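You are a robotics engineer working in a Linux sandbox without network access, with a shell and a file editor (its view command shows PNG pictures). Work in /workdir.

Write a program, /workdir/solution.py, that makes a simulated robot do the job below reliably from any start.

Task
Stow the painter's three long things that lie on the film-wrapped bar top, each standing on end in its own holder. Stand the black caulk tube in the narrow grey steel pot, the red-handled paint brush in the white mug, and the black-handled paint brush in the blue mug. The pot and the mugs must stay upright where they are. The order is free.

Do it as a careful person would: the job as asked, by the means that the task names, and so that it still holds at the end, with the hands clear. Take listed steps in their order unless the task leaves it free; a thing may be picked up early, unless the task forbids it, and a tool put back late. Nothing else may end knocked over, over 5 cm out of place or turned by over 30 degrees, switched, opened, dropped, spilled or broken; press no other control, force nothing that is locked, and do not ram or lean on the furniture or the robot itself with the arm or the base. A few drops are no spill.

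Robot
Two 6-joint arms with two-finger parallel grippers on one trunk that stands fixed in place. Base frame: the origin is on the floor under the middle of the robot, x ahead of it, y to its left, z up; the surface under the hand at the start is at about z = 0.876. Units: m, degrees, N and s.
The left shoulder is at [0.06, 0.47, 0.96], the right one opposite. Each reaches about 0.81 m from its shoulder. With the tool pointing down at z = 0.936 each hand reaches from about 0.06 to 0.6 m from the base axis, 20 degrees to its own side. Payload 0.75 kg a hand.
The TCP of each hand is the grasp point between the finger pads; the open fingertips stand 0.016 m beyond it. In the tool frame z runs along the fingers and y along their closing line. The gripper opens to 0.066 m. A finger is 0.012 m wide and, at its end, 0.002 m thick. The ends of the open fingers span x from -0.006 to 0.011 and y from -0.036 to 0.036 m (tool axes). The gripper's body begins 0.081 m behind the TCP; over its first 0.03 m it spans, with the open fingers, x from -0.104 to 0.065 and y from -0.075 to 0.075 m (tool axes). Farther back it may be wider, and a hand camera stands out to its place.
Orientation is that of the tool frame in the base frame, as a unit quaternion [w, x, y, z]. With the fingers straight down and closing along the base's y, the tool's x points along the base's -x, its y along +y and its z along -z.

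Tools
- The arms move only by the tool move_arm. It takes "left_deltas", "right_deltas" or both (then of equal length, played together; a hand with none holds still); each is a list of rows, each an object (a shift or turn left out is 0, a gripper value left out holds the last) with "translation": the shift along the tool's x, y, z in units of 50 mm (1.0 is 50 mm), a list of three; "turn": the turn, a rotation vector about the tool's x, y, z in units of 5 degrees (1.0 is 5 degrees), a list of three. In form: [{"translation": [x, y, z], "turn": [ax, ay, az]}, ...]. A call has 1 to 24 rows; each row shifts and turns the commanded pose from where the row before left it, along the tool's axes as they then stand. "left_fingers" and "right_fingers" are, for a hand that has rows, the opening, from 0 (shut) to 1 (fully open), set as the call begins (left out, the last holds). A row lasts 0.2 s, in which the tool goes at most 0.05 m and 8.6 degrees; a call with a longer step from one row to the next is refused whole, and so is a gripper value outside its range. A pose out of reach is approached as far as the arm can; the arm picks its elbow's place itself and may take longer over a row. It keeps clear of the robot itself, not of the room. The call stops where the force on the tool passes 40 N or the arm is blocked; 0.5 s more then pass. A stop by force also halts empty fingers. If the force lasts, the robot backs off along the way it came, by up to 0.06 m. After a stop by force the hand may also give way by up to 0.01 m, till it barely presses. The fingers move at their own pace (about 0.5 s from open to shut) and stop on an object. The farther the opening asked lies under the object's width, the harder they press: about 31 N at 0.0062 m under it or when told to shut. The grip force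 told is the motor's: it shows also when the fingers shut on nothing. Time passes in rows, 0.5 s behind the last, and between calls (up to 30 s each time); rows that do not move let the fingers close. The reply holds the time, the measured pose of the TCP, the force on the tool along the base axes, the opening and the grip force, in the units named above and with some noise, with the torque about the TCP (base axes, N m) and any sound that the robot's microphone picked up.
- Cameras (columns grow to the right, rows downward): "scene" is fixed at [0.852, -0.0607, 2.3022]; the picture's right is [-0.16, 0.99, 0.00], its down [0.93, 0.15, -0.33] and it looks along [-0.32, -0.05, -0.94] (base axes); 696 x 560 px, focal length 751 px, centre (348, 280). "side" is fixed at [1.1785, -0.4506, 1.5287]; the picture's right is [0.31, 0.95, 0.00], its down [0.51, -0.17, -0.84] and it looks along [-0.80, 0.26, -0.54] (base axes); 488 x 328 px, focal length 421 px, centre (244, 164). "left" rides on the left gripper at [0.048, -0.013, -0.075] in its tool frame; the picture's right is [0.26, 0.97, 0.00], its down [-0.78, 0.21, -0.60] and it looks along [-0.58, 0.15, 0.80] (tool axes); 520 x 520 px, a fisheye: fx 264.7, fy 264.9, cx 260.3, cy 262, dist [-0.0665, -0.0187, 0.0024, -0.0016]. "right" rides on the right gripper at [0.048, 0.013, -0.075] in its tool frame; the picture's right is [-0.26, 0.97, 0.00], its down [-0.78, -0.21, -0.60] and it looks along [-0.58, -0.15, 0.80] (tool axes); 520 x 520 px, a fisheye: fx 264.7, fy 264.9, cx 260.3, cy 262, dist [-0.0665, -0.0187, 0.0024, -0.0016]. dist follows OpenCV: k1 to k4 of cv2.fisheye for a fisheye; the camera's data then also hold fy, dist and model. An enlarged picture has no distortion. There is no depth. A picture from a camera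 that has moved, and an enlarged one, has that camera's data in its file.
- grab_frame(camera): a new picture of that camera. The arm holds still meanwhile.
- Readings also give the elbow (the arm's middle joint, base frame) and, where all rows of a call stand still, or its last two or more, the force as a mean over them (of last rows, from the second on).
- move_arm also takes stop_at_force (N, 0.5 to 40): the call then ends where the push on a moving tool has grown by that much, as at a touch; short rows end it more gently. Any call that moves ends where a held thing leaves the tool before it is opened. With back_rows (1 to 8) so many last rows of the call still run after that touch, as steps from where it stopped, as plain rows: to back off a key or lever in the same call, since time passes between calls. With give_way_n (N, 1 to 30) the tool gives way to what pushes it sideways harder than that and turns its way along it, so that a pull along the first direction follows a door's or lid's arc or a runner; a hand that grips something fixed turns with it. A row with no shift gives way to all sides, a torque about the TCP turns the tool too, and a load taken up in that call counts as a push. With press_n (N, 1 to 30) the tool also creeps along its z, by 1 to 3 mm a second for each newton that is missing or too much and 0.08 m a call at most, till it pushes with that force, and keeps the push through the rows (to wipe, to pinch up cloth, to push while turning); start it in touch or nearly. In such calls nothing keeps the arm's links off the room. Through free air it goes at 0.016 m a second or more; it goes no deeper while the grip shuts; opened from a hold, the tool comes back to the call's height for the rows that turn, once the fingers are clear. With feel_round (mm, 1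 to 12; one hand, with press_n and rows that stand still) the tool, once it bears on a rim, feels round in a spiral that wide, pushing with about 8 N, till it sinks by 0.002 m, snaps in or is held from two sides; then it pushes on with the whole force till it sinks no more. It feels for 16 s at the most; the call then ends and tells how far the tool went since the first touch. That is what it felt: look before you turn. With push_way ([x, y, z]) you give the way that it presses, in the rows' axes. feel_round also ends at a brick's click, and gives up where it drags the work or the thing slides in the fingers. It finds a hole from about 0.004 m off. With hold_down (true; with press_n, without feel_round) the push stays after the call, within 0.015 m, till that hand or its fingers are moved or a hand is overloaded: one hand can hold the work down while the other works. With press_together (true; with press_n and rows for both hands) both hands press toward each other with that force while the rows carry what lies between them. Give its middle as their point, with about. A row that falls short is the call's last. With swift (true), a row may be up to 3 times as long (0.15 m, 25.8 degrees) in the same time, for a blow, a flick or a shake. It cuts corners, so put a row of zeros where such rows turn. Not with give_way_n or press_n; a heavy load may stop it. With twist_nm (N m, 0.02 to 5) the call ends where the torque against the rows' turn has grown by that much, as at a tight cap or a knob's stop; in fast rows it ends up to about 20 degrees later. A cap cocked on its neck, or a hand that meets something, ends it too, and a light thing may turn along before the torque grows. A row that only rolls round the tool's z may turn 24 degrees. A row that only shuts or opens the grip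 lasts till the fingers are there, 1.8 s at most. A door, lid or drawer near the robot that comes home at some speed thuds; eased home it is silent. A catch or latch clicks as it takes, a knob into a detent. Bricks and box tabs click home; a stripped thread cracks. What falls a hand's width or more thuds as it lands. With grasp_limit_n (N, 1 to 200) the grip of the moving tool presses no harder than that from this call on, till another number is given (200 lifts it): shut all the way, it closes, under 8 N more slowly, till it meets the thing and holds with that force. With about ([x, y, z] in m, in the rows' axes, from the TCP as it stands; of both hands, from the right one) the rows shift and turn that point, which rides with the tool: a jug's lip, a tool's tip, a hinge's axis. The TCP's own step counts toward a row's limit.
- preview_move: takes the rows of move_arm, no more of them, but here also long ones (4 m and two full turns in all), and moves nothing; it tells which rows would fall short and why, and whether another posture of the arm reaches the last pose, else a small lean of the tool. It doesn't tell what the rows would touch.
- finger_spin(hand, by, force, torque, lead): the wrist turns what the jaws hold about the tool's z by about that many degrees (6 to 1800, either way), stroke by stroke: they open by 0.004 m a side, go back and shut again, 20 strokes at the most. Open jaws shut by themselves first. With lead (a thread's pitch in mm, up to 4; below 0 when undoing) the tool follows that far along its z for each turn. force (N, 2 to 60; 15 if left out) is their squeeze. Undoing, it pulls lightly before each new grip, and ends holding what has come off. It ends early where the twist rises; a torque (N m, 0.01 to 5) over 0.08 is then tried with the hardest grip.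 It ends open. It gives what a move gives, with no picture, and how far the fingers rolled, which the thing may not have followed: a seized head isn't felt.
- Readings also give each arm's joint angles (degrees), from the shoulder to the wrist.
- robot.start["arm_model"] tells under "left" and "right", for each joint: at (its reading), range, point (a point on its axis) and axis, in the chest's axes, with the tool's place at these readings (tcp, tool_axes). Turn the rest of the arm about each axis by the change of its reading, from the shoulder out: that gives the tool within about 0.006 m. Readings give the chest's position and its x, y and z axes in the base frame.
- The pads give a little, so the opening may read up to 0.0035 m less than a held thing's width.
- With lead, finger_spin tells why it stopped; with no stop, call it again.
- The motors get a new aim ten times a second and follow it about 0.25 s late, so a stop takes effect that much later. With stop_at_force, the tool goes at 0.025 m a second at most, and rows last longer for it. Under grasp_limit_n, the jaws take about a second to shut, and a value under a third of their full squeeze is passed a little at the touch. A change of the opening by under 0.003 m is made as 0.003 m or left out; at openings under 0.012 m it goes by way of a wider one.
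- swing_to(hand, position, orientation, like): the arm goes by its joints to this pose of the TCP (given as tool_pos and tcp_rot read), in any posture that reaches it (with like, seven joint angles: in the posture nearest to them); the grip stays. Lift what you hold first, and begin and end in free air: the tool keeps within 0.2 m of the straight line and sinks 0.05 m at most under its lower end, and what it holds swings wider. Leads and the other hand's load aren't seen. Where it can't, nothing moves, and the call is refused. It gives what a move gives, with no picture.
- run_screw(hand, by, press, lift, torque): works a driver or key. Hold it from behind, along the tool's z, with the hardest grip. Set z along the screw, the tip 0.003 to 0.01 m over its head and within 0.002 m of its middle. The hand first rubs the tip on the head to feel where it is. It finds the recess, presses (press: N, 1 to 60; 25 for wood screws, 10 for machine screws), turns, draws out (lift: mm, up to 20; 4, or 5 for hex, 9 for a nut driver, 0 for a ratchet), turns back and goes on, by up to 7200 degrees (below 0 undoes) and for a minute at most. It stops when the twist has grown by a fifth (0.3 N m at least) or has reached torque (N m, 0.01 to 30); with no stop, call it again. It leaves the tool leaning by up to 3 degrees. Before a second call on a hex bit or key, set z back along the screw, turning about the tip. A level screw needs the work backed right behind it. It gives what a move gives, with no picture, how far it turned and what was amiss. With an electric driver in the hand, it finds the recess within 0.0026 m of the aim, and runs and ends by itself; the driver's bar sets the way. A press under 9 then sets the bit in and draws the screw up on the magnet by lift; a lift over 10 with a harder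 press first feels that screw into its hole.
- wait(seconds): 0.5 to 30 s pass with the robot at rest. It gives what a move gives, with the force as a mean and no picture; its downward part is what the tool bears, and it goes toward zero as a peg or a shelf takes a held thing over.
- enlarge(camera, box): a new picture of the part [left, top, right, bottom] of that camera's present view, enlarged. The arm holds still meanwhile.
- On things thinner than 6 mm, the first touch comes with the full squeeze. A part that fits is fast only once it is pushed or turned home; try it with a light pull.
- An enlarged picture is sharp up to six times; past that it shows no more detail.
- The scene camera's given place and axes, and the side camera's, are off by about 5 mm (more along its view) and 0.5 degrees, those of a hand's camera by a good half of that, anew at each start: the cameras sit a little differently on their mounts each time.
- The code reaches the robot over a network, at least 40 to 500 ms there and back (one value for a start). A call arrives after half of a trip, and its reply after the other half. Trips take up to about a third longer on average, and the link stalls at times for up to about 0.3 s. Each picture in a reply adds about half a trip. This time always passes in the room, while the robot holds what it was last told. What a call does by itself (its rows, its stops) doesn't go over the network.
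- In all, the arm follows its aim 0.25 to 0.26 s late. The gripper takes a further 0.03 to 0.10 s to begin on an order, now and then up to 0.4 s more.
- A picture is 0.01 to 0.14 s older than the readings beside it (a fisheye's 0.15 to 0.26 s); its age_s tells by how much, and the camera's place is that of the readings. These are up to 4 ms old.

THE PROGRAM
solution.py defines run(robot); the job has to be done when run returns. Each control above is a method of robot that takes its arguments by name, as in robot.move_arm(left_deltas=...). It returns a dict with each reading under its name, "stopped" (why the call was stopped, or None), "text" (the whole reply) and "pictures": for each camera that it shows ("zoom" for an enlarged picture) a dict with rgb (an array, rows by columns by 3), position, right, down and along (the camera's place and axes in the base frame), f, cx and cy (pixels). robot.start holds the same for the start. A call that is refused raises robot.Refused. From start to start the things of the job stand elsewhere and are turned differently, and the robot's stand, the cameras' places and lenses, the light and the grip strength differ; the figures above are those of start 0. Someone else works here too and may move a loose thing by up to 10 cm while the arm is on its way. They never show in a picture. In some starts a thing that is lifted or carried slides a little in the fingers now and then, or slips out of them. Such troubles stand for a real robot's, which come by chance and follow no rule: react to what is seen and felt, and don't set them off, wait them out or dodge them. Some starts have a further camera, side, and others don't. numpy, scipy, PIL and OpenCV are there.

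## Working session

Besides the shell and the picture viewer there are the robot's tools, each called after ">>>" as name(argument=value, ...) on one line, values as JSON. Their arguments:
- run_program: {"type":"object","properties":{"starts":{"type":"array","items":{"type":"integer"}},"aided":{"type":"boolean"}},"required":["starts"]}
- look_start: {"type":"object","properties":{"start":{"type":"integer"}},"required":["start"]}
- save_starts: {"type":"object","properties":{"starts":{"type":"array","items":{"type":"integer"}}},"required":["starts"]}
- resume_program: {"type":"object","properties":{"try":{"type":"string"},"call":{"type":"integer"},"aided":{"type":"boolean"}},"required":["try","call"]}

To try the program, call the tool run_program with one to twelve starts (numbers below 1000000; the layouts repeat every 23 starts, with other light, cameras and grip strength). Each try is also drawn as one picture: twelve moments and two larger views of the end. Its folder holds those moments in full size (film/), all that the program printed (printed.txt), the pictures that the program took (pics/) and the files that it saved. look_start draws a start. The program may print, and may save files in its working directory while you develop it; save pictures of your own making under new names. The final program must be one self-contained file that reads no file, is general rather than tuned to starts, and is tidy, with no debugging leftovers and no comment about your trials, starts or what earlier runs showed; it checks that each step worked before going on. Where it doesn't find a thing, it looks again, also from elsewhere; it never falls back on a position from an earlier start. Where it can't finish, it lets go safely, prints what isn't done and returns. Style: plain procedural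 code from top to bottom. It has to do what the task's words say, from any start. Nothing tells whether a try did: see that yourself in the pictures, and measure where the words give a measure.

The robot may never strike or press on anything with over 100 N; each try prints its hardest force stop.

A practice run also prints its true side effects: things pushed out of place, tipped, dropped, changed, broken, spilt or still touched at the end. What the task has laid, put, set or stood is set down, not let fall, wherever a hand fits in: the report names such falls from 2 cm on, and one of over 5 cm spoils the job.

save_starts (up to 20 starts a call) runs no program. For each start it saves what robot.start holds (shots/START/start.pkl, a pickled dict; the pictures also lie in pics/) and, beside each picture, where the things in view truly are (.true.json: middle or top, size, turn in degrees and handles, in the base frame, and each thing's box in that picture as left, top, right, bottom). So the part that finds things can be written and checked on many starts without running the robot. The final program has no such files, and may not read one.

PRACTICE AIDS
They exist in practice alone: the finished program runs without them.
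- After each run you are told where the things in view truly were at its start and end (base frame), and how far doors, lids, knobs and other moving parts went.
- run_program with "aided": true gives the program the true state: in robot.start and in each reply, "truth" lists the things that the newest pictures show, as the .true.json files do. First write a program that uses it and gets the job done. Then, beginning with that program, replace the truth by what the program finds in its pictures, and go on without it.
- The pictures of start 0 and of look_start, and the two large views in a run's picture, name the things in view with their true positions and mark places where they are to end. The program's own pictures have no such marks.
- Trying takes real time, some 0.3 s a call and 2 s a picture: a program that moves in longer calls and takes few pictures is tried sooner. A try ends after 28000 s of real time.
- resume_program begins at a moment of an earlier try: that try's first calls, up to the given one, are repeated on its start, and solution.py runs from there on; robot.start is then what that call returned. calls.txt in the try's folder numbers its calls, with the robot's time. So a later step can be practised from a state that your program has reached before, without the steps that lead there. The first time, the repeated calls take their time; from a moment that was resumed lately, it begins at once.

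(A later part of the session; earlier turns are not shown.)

```bash
cd /workdir/work; sed -n 760,1400p main.py
```

```text
    def costs(bends):
        q = curves(bends, 30)
        tips = forward(hand, q)[0][..., :3, 3]
        cost, gap, _ = hazard(job, hand, q, cylinders, load)
        cost = cost.mean(-1) + 0.3 * cost[:, 6:-6].max(-1) + 300 * (least_gap - gap.min(-1)).clip(0)
        cost += 1.2 * (np.diff(q, axis=1) ** 2).sum((1, 2)) + 2 * np.linalg.norm(np.diff(tips, axis=1), axis=-1).sum(-1)
        if load is not None:
            cost += (((tips[:, [0, -1], 0].min() - 0.02 - tips[..., 0]).clip(0) / 0.05) ** 2).mean(-1)
        return cost

    for width in (0.5, 1, 1.5):
        elite, spread = np.zeros((1, 3, 6)), width * np.tile([0.6, 0.6, 0.8, 1.0, 0.8, 1.0], (3, 1))
        for _ in range(10):
            bends = np.vstack([elite, elite.mean(0) + spread * rng.standard_normal((160, 3, 6))])
            elite = bends[np.argsort(costs(bends))[:16]]
            spread = 0.4 * spread + 0.6 * elite.std(0)
        q = curves(elite[:1], 300)[0]
        _, gap, room = hazard(job, hand, q, cylinders, load)
        if gap.min() > least_gap - 0.003 and room.min() > least_room - 0.03:
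            return forward(hand, q)[0]
    raise Setback('no clear way for the %s arm' % hand)


# ---------------------------------------------------------------- moving

def follow(job, hand, poses, pace):
    """Move along poses that begin where the tool stands. Tells whether it went the whole way."""
    steps = [difference(a, b) for a, b in zip(poses, poses[1:])]
    effort = np.cumsum([0] + [max(np.linalg.norm(d) / 0.025, np.linalg.norm(w) / 0.1) for d, w in steps]) / pace
    marks = np.searchsorted(effort, np.linspace(0, effort[-1], int(effort[-1]) + 2))
    steps = [difference(poses[a], poses[b]) for a, b in zip(marks, marks[1:])]
    rows = [{'translation': (d / 0.05).tolist(), 'turn': (np.degrees(w) / 5).tolist()} for d, w in steps] + [STILL]
    for first in range(0, len(rows), 24):
        job.now = job.robot.move_arm(**{hand + '_deltas': rows[first:first + 24]})
        if job.held and job.now[hand + '_width'] < 0.006:
            kind, job.held = job.held, None
            job.poses[kind] = held_pose(job, hand)
            job.missing.add(kind)
            raise Setback('the %s slipped out of the fingers' % NAME[kind])
        if job.now['stopped']:
            return False
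    return True


def move(job, hand, goal, pace):
    """Move straight to goal."""
    start = tool_pose(job, hand)
    d, w = difference(start, goal)
    return follow(job, hand, [start @ shift(t * d) @ turn(t * w) for t in np.linspace(0, 1, 80)], pace)


def settle(job, hand, goal, tolerance, pace=0.5):
    """Move straight to goal, and go on adding what the soft, sticking joints fall short by. Returns the rest."""
    added = np.zeros(3)
    for count in range(8):
        tool = tool_pose(job, hand)
        miss = (goal - tool)[:3, 3]
        added += miss * (count > 0)
        close = np.linalg.norm(miss * [1, 1, 0.5]) < tolerance
        if close and np.linalg.norm(difference(tool, goal)[1]) < 8 * tolerance or np.linalg.norm(added) > 0.045:
            break
        move(job, hand, goal, pace)
    return np.linalg.norm(miss)


def lift(job, hand):
    """Raise a held thing that is close to the bar, a little away from its neighbours."""
    tool, load = tool_pose(job, hand), load_balls(job.held, job.grip)
    if (carried(tool, load)[:, 2] - load[:, 3]).min() < TOP + 0.03:
        lifts = np.array([raised(hand, shift(aside * heading(a)) @ tool, 0.06)
                          for aside in (0, 0.015) for a in np.radians(np.arange(0, 360, 45))])
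        costs = hazard(job, hand, inverse(hand, lifts), obstacles(job, hand, [job.held]), load)[0]
        settle(job, hand, lifts[costs.argmin()], 0.006, pace=0.4)


def travel(job, hand, goal):
    """Go to goal by a clear way, and more slowly each time the arm is stopped."""
    for pace in (1, 0.6, 0.4, 0.3):
        if job.held:
            lift(job, hand)
        if follow(job, hand, route(job, hand, goal), pace):
            break
    if np.linalg.norm(difference(tool_pose(job, hand), goal)[0]) > 0.06 or settle(job, hand, goal, 0.006) > 0.025:
        raise Setback('the %s hand did not get where it should' % hand)


def creep(job, hand, goal, tolerance, tip=np.zeros(3), way=-1):
    """Go down (or up) to goal in short steps, keeping the tip, a point in the tool frame, plumb with its goal.

    Returns how far short it ends. It stops at a touch from below, and where the hand does not follow at all.
    """
    trail, touch = 0, False
    for _ in range(50):
        tool = tool_pose(job, hand)
        miss = place(goal, tip) - place(tool, tip)
        aside, short = np.linalg.norm(miss[:2]), way * miss[2]
        if aside < tolerance and short < 0.002 + min(trail, 0.03) / 5 or touch or trail > 0.06:
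            break
        step = np.clip(short + 0.002, 0, 4 * tolerance) * (aside < 1.5 * tolerance)
        move(job, hand, shift(way * (step - short) * EZ) @ goal, 0.25)
        gone = way * (tool_pose(job, hand) - tool)[2, 3]
        trail = max(trail + step - gone, 0)
        touch = way < 0 and job.now[hand + '_force'][2] > TOUCH and gone < 0.002 + step / 2
    return short


def ease(job, hand, limit):
    """Raise the aim till the hand presses down with no more than limit, but not so far that it lifts."""
    height = tool_pose(job, hand)[2, 3]
    for _ in range(6):
        force = job.now[hand + '_force'][2]
        if force < limit or tool_pose(job, hand)[2, 3] > height + 0.001:
            break
        move(job, hand, shift(max((force - limit) / 2500, 0.003) * EZ) @ tool_pose(job, hand), 0.25)


def set_fingers(job, hand, opening):
    for _ in range(3):
        job.now = job.robot.move_arm(**{hand + '_deltas': [STILL] * 4, hand + '_fingers': opening})
        if not job.now['stopped']:
            break


def let_go(job, hand):
    """Open the fingers and draw them straight back, as far as the arm's joints allow."""
    job.held = None
    set_fingers(job, hand, 1)
    goals = np.array([tool_pose(job, hand) @ shift(-back * EZ) for back in np.linspace(BACK_OFF, 0.05, 7)])
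    settle(job, hand, goals[np.argmax(slack(inverse(hand, goals)).min(-1).clip(max=0))], 0.008, pace=0.4)


def park(job, hand):
    """Bring an empty hand back over the robot's own platform, out of the cameras' way."""
    if tool_pose(job, hand)[2, 3] < TOP + 0.07:
        let_go(job, hand)
    elif job.now[hand + '_width'] < 0.06:
        set_fingers(job, hand, 1)
    goal = frame(spin(EZ, SIDE[hand]) @ np.diag([-1, 1, -1]), (0.14, -0.2 * SIDE[hand], 1.1))
    if np.linalg.norm(difference(tool_pose(job, hand), goal)[0]) > 0.03:
        travel(job, hand, goal)


# ---------------------------------------------------------------- looking

def grab(job, camera):
    return prepare(job.robot.grab_frame(camera=camera)['pictures'][camera], job.gains.get(camera, 1))


def without_gripper(job, hand, view):
    finger = FINGER + job.now[hand + '_width'] / 2 * EY
    for corners in (finger, finger * [1, -1, 1], RAIL):
        view = hiding(view, place(tool_pose(job, hand), corners), 3)
    return view


def colour_gains(job, camera):
    """The gains that take out a camera's colour cast, judged at the start by the grey gripper or the bar's wood."""
    view = prepare(job.robot.start['pictures'][camera])
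    if camera in SIDE:
        rgb = view['rgb'][without_gripper(job, camera, view)['clear'] < view['clear']]
        colour, tint = rgb[rgb.mean(-1) < np.percentile(rgb.mean(-1), 60)].mean(0), GRIPPER_TINT
    else:
        bar = np.array([[[x, y, TOP] for x in np.arange(0.35, 0.62, 0.01) for y in np.arange(-0.3, 0.35, 0.01)]])
        colour, tint = np.median(sample(view['rgb'].astype(np.float32), project(view, bar))[0], 0), WOOD_TINT
    return tint * (colour.mean() / colour)


def hand_view(job, hand):
    """A picture from the hand's camera, less what the gripper itself covers."""
    return without_gripper(job, hand, grab(job, hand))


def close_view(job, hand, view, point, radius):
    """An enlarged part of the hand camera's view: what lies within radius of point."""
    half = radius * view['f'] / np.linalg.norm(point - view['position'])
    middle = np.clip(project(view, point), half, len(view['rgb']) - half)
    box = np.concatenate([middle - half, middle + half]).astype(int).tolist()
    picture = job.robot.enlarge(camera=hand, box=box)['pictures']['zoom']
    return without_gripper(job, hand, prepare(picture, job.gains[hand]))


def fixed_view(job, camera):
    """A picture from a fixed camera, less what the arms cover."""
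    view = grab(job, camera)
    if camera == 'scene':
        view['position'] = view['position'] + job.offset
    cube = np.array(list(itertools.product((-0.8, 0.8), repeat=3)))
    for a, b, radius in links(job, 'left') + links(job, 'right'):
        view = hiding(view, np.vstack([a + radius * cube, b + radius * cube]))
    return view


def search_near(view, kind, pose, half, leeway):
    """Look for a thing within half of where it was."""
    if kind in BORE:
        return find_upright(view, kind, [key_point(kind, pose)], half, leeway)
    if upright(pose):
        steps = np.linspace(-half, half, int(half / 0.005) + 1)
        guesses = [shift([x, y, z]) @ pose for x in steps for y in steps for z in (-leeway, 0, leeway)]
        return best_fit([view], kind, guesses, (0.01, 0.01, leeway, 4 * leeway, 4 * leeway, 0))
    angles = np.arctan2(pose[1, 2], pose[0, 2]) + np.radians(np.arange(-12, 13, 4))
    return find_lying(view, kind, key_point(kind, pose), (half, half), angles, leeway)


def search_bar(view, kind, standing=False):
    """Look for a thing anywhere on the bar."""
    if kind in BORE or standing:
        centres = [np.array([x, y, level(kind, True)])
                   for x in np.arange(0.3, 0.8, 0.14) for y in np.arange(-0.63, 0.64, 0.14)]
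        return find_upright(view, kind, centres, 0.07, 0.003)
    centre = np.array([0.52, 0, level(kind, False)])
    return find_lying(view, kind, centre, (0.28, 0.68), np.radians(np.arange(0, 360, 4)), 0.003)


def at_home(job, kind, pose):
    """Whether a thing at pose is upright and in or over its holder."""
    return (HOME.get(kind) in job.poses and upright(pose)
            and np.hypot(*(pose - job.poses[HOME[kind]])[:2, 3]) < RADIUS[HOME[kind]] + 0.015)


def survey(job, view, kinds=KINDS):
    """Bring the places of these things up to date, and note which are missing. Tells whether one has moved."""
    def note(kind, pose):
        job.poses[kind] = with_handle(view, kind, pose) if kind in ('blue', 'white') else pose
        job.missing.discard(kind)
        job.ground += [point[:2] for point in place(pose, np.outer([0, 0.21 * (kind in HOME)], EZ))]
        return hiding_thing(view, kind, pose)

    before = dict(job.poses)
    kinds = [kind for kind in KINDS if kind in kinds and kind != job.held
             and not any(kind in (thing, HOME[thing]) for thing in job.stowed)]
    for kind in set(KINDS) - set(kinds) - job.missing:
        view = hiding_thing(view, kind, job.poses[kind])
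    for kind in kinds:
        if kind not in job.missing and trace(view, kind, before[kind], 0.002)['usable'].mean() > 0.65:
            rise = level(kind, upright(before[kind])) - key_point(kind, before[kind])[2]
            score, pose = search_near(view, kind, shift(rise * EZ) @ before[kind], 0.02, 0.003)
            if score > SURE:
                view = note(kind, pose)
            else:
                job.missing.add(kind)
    for kind, standing in [(kind, False) for kind in kinds] + [('tube', True)]:
        if kind in kinds and kind in job.missing:
            score, pose = search_bar(view, kind, standing)
            if score > SURE and not at_home(job, kind, pose):
                view = note(kind, pose)
    if 'broom' not in job.poses:
        score, pose = find_broom(view)
        if score > SURE:
            job.poses['broom'] = pose
    return any(np.linalg.norm((before[kind] - job.poses[kind])[:3, 3]) > 0.02 for kind in before)


def find_things(job):
    """Survey the bar with both arms out of the way, and look from elsewhere for whatever is missing."""
    for hand in SIDE:
        park(job, hand)
    view = fixed_view(job, 'scene')
    for kind in list(job.stowed):
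        if search_bar(view, kind)[0] > SURE + 0.08:
            job.stowed.remove(kind)
            job.missing |= {kind, HOME[kind]}
    survey(job, view)
    for kind in HOME:
        if kind in job.missing and kind in job.poses and upright(job.poses[kind]):
            look_into(job, kind)
    if job.missing and 'side' in job.robot.start['pictures']:
        survey(job, fixed_view(job, 'side'), job.missing)
    for hand, aside in itertools.product(SIDE, (0.12, 0.32)):
        if job.missing:
            outward = turn(np.radians(-50) * EY) @ frame(np.diag([1, -1, -1]))
            travel(job, hand, shift([0.4, -aside * SIDE[hand], 1.2]) @ outward)
            survey(job, hand_view(job, hand), job.missing)
            park(job, hand)


def find_again(job, hand, kind, spots):
    """Look for a thing about where it was, from one tool pose after the other. Returns the picture and its pose."""
    for spot in spots:
        settle(job, hand, spot, 0.006)
        view = hand_view(job, hand)
        rest = hiding_thing(view, job.held, held_pose(job, hand)) if job.held else view
        score, pose = search_near(rest, kind, job.poses[kind], 0.06, 0.012)
        if score > 0.35:
            return view, pose
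    job.missing.add(kind)
    survey(job, rest, [kind])
    raise Setback('the %s is not where it was' % NAME[kind])


def correct_scene(job, kind, pose):
    """The hand's camera has found a thing at pose: shift the scene camera's findings part of the way toward it."""
    job.errors[kind] = job.offset + (key_point(kind, pose) - key_point(kind, job.poses[kind])) * [1, 1, 0]
    change = np.clip(sum(job.errors.values()) / (len(job.errors) + 1), -0.015, 0.015) - job.offset
    job.offset = job.offset + change
    job.poses = {other: shift(change) @ job.poses[other] for other in job.poses}


def see_held(job, hand, view):
    """Measure the grip as it is now: the thing may have slid or swung in the fingers. Tells whether it was seen."""
    kind, tool = job.held, tool_pose(job, hand)
    if kind == 'tube':
        swung = [tool @ inv(grip_for(kind, tilt)) for tilt in np.radians(np.arange(-25, 41))]
        ring, pose = find_ring(view, np.array([pose @ shift(slid * EZ) for pose in swung
                                               for slid in np.arange(-0.06, 0.03, 0.0007)]))
        close = close_view(job, hand, view, pose[:3, 3], 0.07)
        foot, pose = find_foot(close, pose)
        _, pose = best_fit([view, close], kind, [pose], (0.003, 0.003, 0.003, 0.02, 0.02, 0), FINE[1:] * 2)
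        seen = min(ring, foot) > 0.4
    else:
        guesses = [tool @ inv(grip_for(kind, tilt)) @ shift(slid * EZ) for tilt in np.radians(np.arange(-25, 36, 5))
                   for slid in np.arange(-0.03, 0.035, 0.01)]
        score, pose = best_fit([view], kind, guesses, (0.004, 0.003, 0.008, 0.03, 0.08, 0.05), judge=edge_match)
        seen = score > 0.45
    if seen:
        job.poses[kind], job.grip = pose, inv(pose) @ tool
    return seen


def in_place(view, kind, pose, stretch, tolerance):
    """Whether the edges along this stretch of a thing lie where the pose puts them."""
    edge = trace(view, kind, pose, 0.004)
    part = (edge['points'][:, 2] > stretch[0]) & (edge['points'][:, 2] < stretch[1]) & (edge['strength'] > 0.5)
    return part.sum() > 4 and np.median(np.abs(edge['offset'] / edge['scale'])[part]) < tolerance


def sighted(job, hand):
    """Where the hand's camera should now see the holder that it sighted last.

    A holder seems to lean by as much as the hand's attitude is off its reading, and so seems to drift as it moves.
    """
    pose, wrist = job.sight
    return shift(np.cross(wrist_point(job, hand) - wrist, np.cross(EZ, pose[:3, 2]))) @ pose


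def holder_view(job, hand, view, pose):
    """An enlarged picture of the held thing's holder at pose: all of it, and less what that thing covers."""
    holder = HOME[job.held]
    close = close_view(job, hand, view, key_point(holder, pose) - 0.015 * EZ, RADIUS[holder] + 0.03)
    return close, hiding_thing(close, job.held, held_pose(job, hand))


def see_standing(job, hand, kind, pose):
    """Look whether a thing stands in its holder, which is about at pose. If so, note it as stowed."""
    holder, view = HOME[kind], hand_view(job, hand)
    _, pose = search_near(hiding_thing(view, kind, job.poses[kind]), holder, pose, 0.025, 0.012)
    score, thing = find_standing(view, kind, pose, unit(view['position'] - pose[:3, 3]) @ pose[:3, :3])
    seat = inv(pose) @ thing
    if score > 0.4 and seat[2, 3] < 0.025 and seat[2, 2] > np.cos(np.radians(40)):
        job.poses[kind] = shift(job.poses[holder][:3, 3]) @ seat
        job.missing -= {kind, holder}
        job.stowed.append(kind)


def look_into(job, kind):
    """Look with a hand's camera, from up to two sides, whether a thing that went missing stands in its holder."""
    holder, grip = job.poses[HOME[kind]], grip_for(kind, np.radians(15))
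    job.poses[kind] = shift(holder[:3, 3]) @ seat_for(kind, 0, 0)
    spots = np.array([job.poses[kind] @ turn(a * EZ) @ grip @ shift(-0.13 * EZ) for a in np.radians(np.arange(0, 360, 10))])
    for _ in range(2):
        costs = {hand: hazard(job, hand, inverse(hand, spots), obstacles(job, hand))[0] for hand in SIDE}
        hand = min(SIDE, key=lambda hand: costs[hand].min())
        if kind in job.missing and costs[hand].min() < 3:
            spot = spots[costs[hand].argmin()]
            travel(job, hand, spot)
            see_standing(job, hand, kind, holder)
            park(job, hand)
            spots = spots[spots[:, :3, 2] @ spot[:3, 2] < 0.7]


# ---------------------------------------------------------------- the steps

def pick(job, hand, kind, grip, face):
    """Take a thing from the bar and lift it."""
    spot = approach(hand, facing(kind, job.poses[kind], face), grip, LOOK)
    travel(job, hand, spot)
    if survey(job, fixed_view(job, 'scene')):
        raise Setback('something on the bar was moved')
    pose = facing(kind, find_again(job, hand, kind, [spot])[1], face)
    for distance in (0.07, 0.05) if upright(pose) else (0.06, 0.03):
        settle(job, hand, approach(hand, pose, grip, distance), 0.003)
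        score, seen = search_near(hand_view(job, hand), kind, pose, 0.015, 0.012)
        if score < 0.27 or np.linalg.norm(key_point(kind, seen) - key_point(kind, pose)) > 0.014:
            raise Setback('the %s is not where it was' % NAME[kind])
        pose = facing(kind, seen, face)
    correct_scene(job, kind, pose)
    if upright(pose):
        short = [settle(job, hand, approach(hand, pose, grip, distance), 0.003, 0.3) for distance in (0.025, 0)][-1]
    else:
        # A flat brush needs the fingertips right down on the film.
        deeper = 0.008 * (kind != 'tube')
        short = creep(job, hand, shift(-deeper * EZ) @ pose @ grip, 0.002) - deeper
        ease(job, hand, 10)
    if short > 0.01:
        raise Setback('the fingers do not get round the %s' % NAME[kind])
    set_fingers(job, hand, 0)
    if abs(job.now[hand + '_width'] - 2 * RADIUS[kind] + 0.002) > 0.007:
        raise Setback('the fingers missed the %s' % NAME[kind])
    job.held, job.grip = kind, grip


def carry(job, hand):
    """Bring the held thing upright over its holder, and sight that holder. Returns the seat."""
    kind, holder, grip = job.held, HOME[job.held], job.grip
    lift(job, hand)
    job.poses[kind] = held_pose(job, hand)
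    survey(job, fixed_view(job, 'scene'))
    cost, seat = best_seat(job, hand, kind, grip)
    if not np.isfinite(cost):
        raise Setback('the %s hand does not reach the %s' % (hand, NAME[holder]))
    over = shift(job.poses[holder][:3, 3] + (LENGTH[holder] + HOVER) * EZ) @ seat @ grip @ peek(hand, kind)
    travel(job, hand, over)
    if not see_held(job, hand, hand_view(job, hand)):
        raise Setback('the %s is not seen where the fingers should hold it' % NAME[kind])
    slid, swung = map(np.linalg.norm, difference(grip, job.grip))
    if slid > 0.012 or swung > np.radians(6):
        raise Setback('the %s moved in the fingers' % NAME[kind])
    if survey(job, fixed_view(job, 'scene')):
        raise Setback('something on the bar was moved')
    view, pose = find_again(job, hand, holder, [over @ shift(aside * SIDE[hand] * EY) for aside in (0, 0.03, 0.06)])
    error = (key_point(holder, pose) - key_point(holder, job.poses[holder])) * [1, 1, 0]
    if np.linalg.norm(error) > 0.012:
        settle(job, hand, shift(error) @ over, 0.005)
        view = hand_view(job, hand)
    score, pose = search_near(holder_view(job, hand, view, pose)[1], holder, pose, 0.015, 0.012)
    if score < 0.45:
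        raise Setback('the %s is not seen clearly' % NAME[holder])
    job.sight = pose, wrist_point(job, hand)
    return seat


def insert(job, hand, seat):
    """Lower the held thing into its holder till it stands on the bottom, or take it out again."""
    def goal_for(gap):
        pose = sighted(job, hand)
        height = place(inv(pose) @ tool_pose(job, hand), tip)[2] - FLOOR[holder]
        return shift((depth + gap - height) * EZ) @ pose @ shift(height * EZ) @ seat @ job.grip

    kind, holder, tip = job.held, HOME[job.held], inv(job.grip)[:3, 3]
    depth = LENGTH[holder] - FLOOR[holder]
    for gap, tolerance in STAGES[kind]:
        if creep(job, hand, goal_for(gap), tolerance, tip) > 0.01:
            break
        view, pose = hand_view(job, hand), sighted(job, hand)
        close, rest = holder_view(job, hand, view, pose)
        guesses = [pose] + [shift(0.009 * way) @ pose for way in CIRCLE[::2] if gap > 0]
        score, pose = best_fit([rest], holder, guesses, (0.004, 0.004, 0.002, 0.005, 0.005, 0), (0.008, 0.005) + FINE)
        steady = in_place(view, kind, held_pose(job, hand), (GRIP_AT[kind] - 0.02, 0.2), 0.7 * tolerance)
        if kind == 'tube' and gap > 0:
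            steady &= in_place(close, kind, held_pose(job, hand), (-0.001, 0.011), tolerance + 0.0003)
        if score > 0.3 and steady:
            job.sight = pose, wrist_point(job, hand)
        elif gap > 0 or score < 0.2 and gap > -0.04:
            break
    else:
        if creep(job, hand, goal_for(-depth - 0.015), 0.003, tip) < 0.028:
            return
    creep(job, hand, goal_for(HOVER), 0.003, tip, way=1)
    raise Setback('the %s did not go into the %s' % (NAME[kind], NAME[holder]))


def release(job, hand):
    """Ease the push on a thing that has been set down, and let go of it."""
    job.poses[job.held] = held_pose(job, hand)
    ease(job, hand, 3)
    let_go(job, hand)


def stand(job, hand):
    """Stand the held thing in its holder, and check that it stays there."""
    kind = job.held
    seat = carry(job, hand)
    try:
        insert(job, hand, seat)
        release(job, hand)
    except Setback:
        if job.held:
            raise
        let_go(job, hand)
    job.missing.add(kind)
    see_standing(job, hand, kind, sighted(job, hand))
    if kind in job.missing:
        raise Setback('the %s is not seen standing in the %s' % (NAME[kind], NAME[HOME[kind]]))


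def lay_down(job, hand):
    """Lay the held thing on a free part of the bar, if possible where it can be taken to its holder from."""
    kind, options = job.held, []
    for spot in free_spots(job, hand, kind):
        cost = pick_cost(job, hand, kind, spot, job.grip)
        if np.isfinite(cost):
            options.append((cost, spot))
    options = sorted(options, key=lambda option: option[0])[:40]
    options = [(cost + min(best_grip(job, kind, spot)[0], 99), spot) for cost, spot in options]
    for _, spot in sorted(options, key=lambda option: option[0])[:4]:
        try:
            travel(job, hand, raised(hand, spot @ job.grip, 0.05))
            settle(job, hand, shift(0.025 * EZ) @ spot @ job.grip, 0.004)
            break
        except Setback:
            if not job.held:
                raise
    tool = tool_pose(job, hand)
    creep(job, hand, shift((TOP - tool[2, 3]) * EZ) @ tool, 0.003)
    job.missing.add(kind)
    release(job, hand)


def run(robot):
    job = SimpleNamespace(robot=robot, now=robot.start, poses={}, missing=set(KINDS), ground=[],
                          errors={}, offset=np.zeros(3), held=None, grip=None, sight=None, stowed=[])
    job.gains = {camera: colour_gains(job, camera) for camera in ('scene', *SIDE)}
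    picks, patience = dict.fromkeys(HOME, 0), 0
    for count in range(50):
        try:
            if job.held and patience > 0 and count < 40:
                patience -= 1
                stand(job, hand)
            elif job.held:
                lay_down(job, hand)
            else:
                find_things(job)
                left = [kind for kind in HOME if kind not in job.stowed and picks[kind] < 5
                        and not job.missing & {kind, HOME[kind]}]
                if not left or count >= 40:
                    break
                kind = min(left, key=lambda kind: picks[kind] // 2)
                picks[kind], patience = picks[kind] + 1, 6
                cost, hand, grip, face = best_grip(job, kind, job.poses[kind])
                if not np.isfinite(cost):
                    raise Setback('neither hand can get at the %s' % NAME[kind])
                pick(job, hand, kind, grip, face)
        except (Setback, robot.Refused) as setback:
            print('Setback: %s.' % setback)
    for kind in HOME:
        done = 'Done' if kind in job.stowed else 'NOT done'
        print('%s: the %s in the %s.' % (done, NAME[kind], NAME[HOME[kind]]))
```

```bash
cd /workdir/work; cat harness.py; cat edlib.py; cat pr.sh; cat lg.py; cat q1.py
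```

```text
# ======================= development harness
import pickle as _pickle, traceback as _tb
_LOG = []
def _f(x, n=1): return np.array2string(np.round(np.asarray(x, float), n), separator=',', suppress_small=True).replace(' ', '')
def _pp(kind, p): return '%s ax%s' % (_f(key_point(kind, p) * 1000, 0), _f(p[:3, 2], 3))
class _R:
    def __init__(s, r): s.r, s.start, s.Refused, s.n, s.pic = r, r.start, r.Refused, 0, 0
    def __getattr__(s, name):
        def f(**kw):
            out = getattr(s.r, name)(**kw); s.n += 1
            _LOG.append(('call', s.n, name, kw, {k: v for k, v in out.items() if k != 'pictures'},
                         {c: {k: (cv2.imencode('.png', v)[1] if k == 'rgb' else v) for k, v in p.items()} for c, p in out.get('pictures', {}).items()}))
            if name == 'move_arm':
                h = 'left' if 'left_deltas' in kw else 'right'
                extra = {k: v for k, v in kw.items() if 'deltas' not in k}
                if extra or out['stopped'] or 'reach' in out['text'] or _VERBOSE:
                    print('  #%d t%.0f %s rows %d %s pos %s F %s w %.4f %s %s' % (s.n, out['time_s'], h, len(kw[h + '_deltas']), extra, _f(np.array(out[h + '_tool_pos']) * 1000), _f(out[h + '_force'], 0), out[h + '_width'], out['stopped'] or '', [l for l in out['text'].split('\n') if 'reach' in l] or ''))
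            elif name == 'grab_frame': print('  #%d picture %s' % (s.n, kw['camera']))
            return out
        return f
_VERBOSE = False
def _wrap(name, show):
    g = globals().get(name)
    if g is None: return
    def f(*a, **k):
        out = g(*a, **k)
        try: show(a, out)
        except Exception as e: print('show', name, repr(e))
        return out
    globals()[name] = f
def _s1(a, o):
    _LOG.append(('fit', a[1], o[0], o[1]))
    if 'dist' in a[0] or a[0]['f'] > 800 or a[4] > 0.01 or o[0] < 0.6 or np.linalg.norm((o[1] - a[2])[:2, 3]) > 0.006: print('    near %s %.2f %s' % (a[1], o[0], _pp(a[1], o[1])))
_wrap('search_near', _s1)
_QUIET = [0]
_wrap('search_bar', lambda a, o: print('    bar %s %.2f %s' % (a[1], o[0], _pp(a[1], o[1]))))
_wrap('find_broom', lambda a, o: print('    broom %.2f %s' % (o[0], _pp('broom', o[1]))))
def _s2(a, o):
    job, kind = a[0], a[0].held; g = job.grip; p = job.poses[kind]; sc = likeness(a[2], kind, p); _LOG.append(('held', kind, sc, p))
    print('    held %s %s %.2f/%.2f tcp in thing %s tilt %.1f side %.1f foot %s ax %s' % (kind, o, sc, _LAST[-1][0], _f(g[:3, 3] * 1000), np.degrees(np.arcsin(-g[2, 2])), np.degrees(np.arcsin(g[2, 1])), _f(p[:3, 3] * 1000), _f(p[:3, 2], 3)))
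_wrap('see_held', _s2)
_LAST = []
_wrap('best_fit', lambda a, o: _LAST.append(o))
def _s5(a, o):
    e = trace(a[0], a[1], a[2], 0.004); near = (e['points'][:, 2] > a[3][0]) & (e['points'][:, 2] < a[3][1]) & (e['strength'] > 0.5)
    print('    in_place', a[3], o, 'n %d median %.2f mm' % (near.sum(), 1000 * np.median(np.abs(e['offset'] / e['scale'])[near]) if near.any() else 0))
_wrap('in_place', _s5)
_wrap('find_ring', lambda a, o: print('    ring %.2f' % o[0], end=''))
_wrap('find_foot', lambda a, o: print('    foot %.2f' % o[0], end=''))
_wrap('ease', lambda a, o: print('    EASE z %.1f Fz %.0f' % (a[0].now[a[1] + '_tool_pos'][2] * 1000, a[0].now[a[1] + '_force'][2])))
_wrap('creep', lambda a, o: print('    CREEP short %.1f Fz %.0f z %.1f' % (o * 1000, a[0].now[a[1] + '_force'][2], a[0].now[a[1] + '_tool_pos'][2] * 1000)))
_wrap('best_grip', lambda a, o: a[0].held or print('PLAN %s cost %.2f %s tilt %.0f' % (a[1], o[0], o[1], np.degrees(np.arcsin(-o[2][2, 2])))))
_wrap('correct_scene', lambda a, o: print('    offset', _f(a[0].offset * 1000)))
_HV = []
_wrap('holder_view', lambda a, o: _HV.append(a))
def _s4(a, o):
    if not _HV or a[3][0] < 0: return
    job, hand = _HV[-1][:2]; kind = job.held; sc, o = _LAST[-1]; p = held_pose(job, hand); rel = inv(o) @ p
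    _LOG.append(('held', kind, 0, p)); _LOG.append(('fit', HOME[kind], sc, o))
    print('    SIGHT %.2f holder %s moved %s foot in holder %s ax %s' % (sc, _pp(HOME[kind], o), _f((key_point(HOME[kind], o) - key_point(HOME[kind], _HV[-1][3])) * 1000), _f(rel[:3, 3] * 1000), _f(rel[:3, 2], 3)))
_wrap('in_place', _s4)
def _s3(a, o):
    kind = a[1]; _LOG.append(('held', kind, *o)); rel = inv(a[2]) @ o[1]
    print('    STAND', kind, 'thing %.2f foot %s lean %.0f' % (o[0], _f(rel[:3, 3] * 1000), np.degrees(np.arccos(rel[2, 2]))))
_wrap('find_standing', _s3)
_run = run
def run(robot):
    _LOG.append(('call', 0, 'start', {}, {k: v for k, v in robot.start.items() if k != 'pictures'}, {}))
    try: _run(_R(robot))
    except Exception: print(_tb.format_exc())
    finally:
        for e in _LOG[::-1]:
            if e[0] == 'call' and e[4].get('truth'):
                for t in e[4]['truth']:
                    if 'tilt' in t: print('END', t['name'], t['centre'], 'tilt', t['tilt'], t['foot_top_z'])
                break
        _pickle.dump(_LOG, open('log.pkl', 'wb'))
class F:
    def __init__(s,p): s.p=p; s.s=open(p).read()
    def rep(s,a,b,cnt=1):
        assert s.s.count(a)==cnt,(a,s.s.count(a))
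        s.s=s.s.replace(a,b)
    def between(s,a,b,new):
        i=s.s.index(a); j=s.s.index(b,i) if b else len(s.s)
        s.s=s.s[:i]+new+s.s[j:]
    def save(s): open(s.p,'w').write(s.s)
#!/bin/bash
# pr.sh RUN START : compact log
grep -v -E "^    near (blue|white|pot|red|black|tube) .*@|picture scene|^PLAN.*XX" ../runs/$(printf %03d $1)_start$2/printed.txt | sed -E 's/ \(the readings are from after the stop\).*//; s/stopped in row ([0-9]+) \((left|right) hand\): the force on the tool passed its limit at/STOP r\1/' | cut -c1-170
import pickle,sys,glob
from ov import *
def rundir(n):
    n=str(n)
    if ':' in n:
        a,b=n.split(':'); return f'/workdir/runs/{int(a):03d}_start{b}'
    return glob.glob(f'/workdir/runs/{int(n):03d}_*')[0]
def read(n):
    """list of dicts: n, cam, view (masked), now, truth, fits"""
    L=pickle.load(open(rundir(n)+'/log.pkl','rb')); out=[]; now={}
    import json,os
    gains={'left':1,'right':1}
    if not os.environ.get('NOWB'):
      try:
        P={}
        for c in ('scene','left','right'):
            j=json.load(open(rundir(n)+f'/pics/000_{c}.json')); P[c]=dict({k:np.array(v) if isinstance(v,list) else v for k,v in j.items()},rgb=cv2.imread(rundir(n)+f'/pics/000_{c}.png')[...,::-1].copy())
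        J=SimpleNamespace(robot=SimpleNamespace(start={'pictures':P}),now=L[0][4]); gains={c:colour_gains(J,c) for c in P}
      except Exception as ex: print('no gains',repr(ex))
    for e in L:
        if e[0]=='call':
            now={**now,**e[4]}
            for c,p in e[5].items():
                p=dict(p,rgb=cv2.imdecode(p['rgb'],1))
                out.append(dict(n=e[1],cam=c,pic=p,now=now,truth=e[4].get('truth'),fits=[],gains=gains,src=e[3].get('camera')))
        elif out: out[-1]['fits'].append(e)
    return out
def job_of(e):
    class R:
        def grab_frame(s,camera): return {'pictures':{camera:e['pic']}}
    return SimpleNamespace(robot=R(),now=e['now'],poses={},offset=np.zeros(3),held=None,stowed=[],missing=set(),ground=[],setbacks=0,gains=e['gains'])
def view_of(e):
    if e['cam']=='zoom': return prepare(e['pic'],e['gains'][e['src']])
    return hand_view(job_of(e),e['cam']) if e['cam'] in SIDE else fixed_view(job_of(e),e['cam'])
if __name__=='__main__':
    E=read(sys.argv[1]); want=[int(a) for a in sys.argv[4:]]
    ims=[];lab=[]
    for e in E:
        if (want and e['n'] not in want) or (not want and e['cam'] in ('scene','side')): continue
        ims.append(overlay(view_of(e),[(f[1],f[3],(0,255,0) if f[0]=='fit' else (255,0,255)) for f in e['fits']],2))
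        lab.append(f"{e['n']} "+' '.join(f'{f[1]} {f[2]:.2f}' for f in e['fits']))
    sheet(ims,int(sys.argv[2]),int(sys.argv[3]),'a.png',lab)
from lg import *
L=[e for e in pickle.load(open(rundir(sys.argv[1])+'/log.pkl','rb')) if e[0]=='call']
a,b=int(sys.argv[2]),int(sys.argv[3])
for e in L:
    if a<=e[1]<=b and e[2]=='move_arm':
        h='left' if 'left_deltas' in e[3] else 'right'; r=e[4]
        rows=e[3][h+'_deltas']
        print(e[1],h,len(rows),np.round(np.sum([x.get('translation',[0,0,0]) for x in rows],0)*50,1),np.round(np.sum([x.get('turn',[0,0,0]) for x in rows],0)*5,1),np.round(np.array(r[h+'_tool_pos'])*1000,1),r[h+'_force'],r[h+'_ft_torque'],r[h+'_joint angles'],(r['stopped'] or '')[:100])
```

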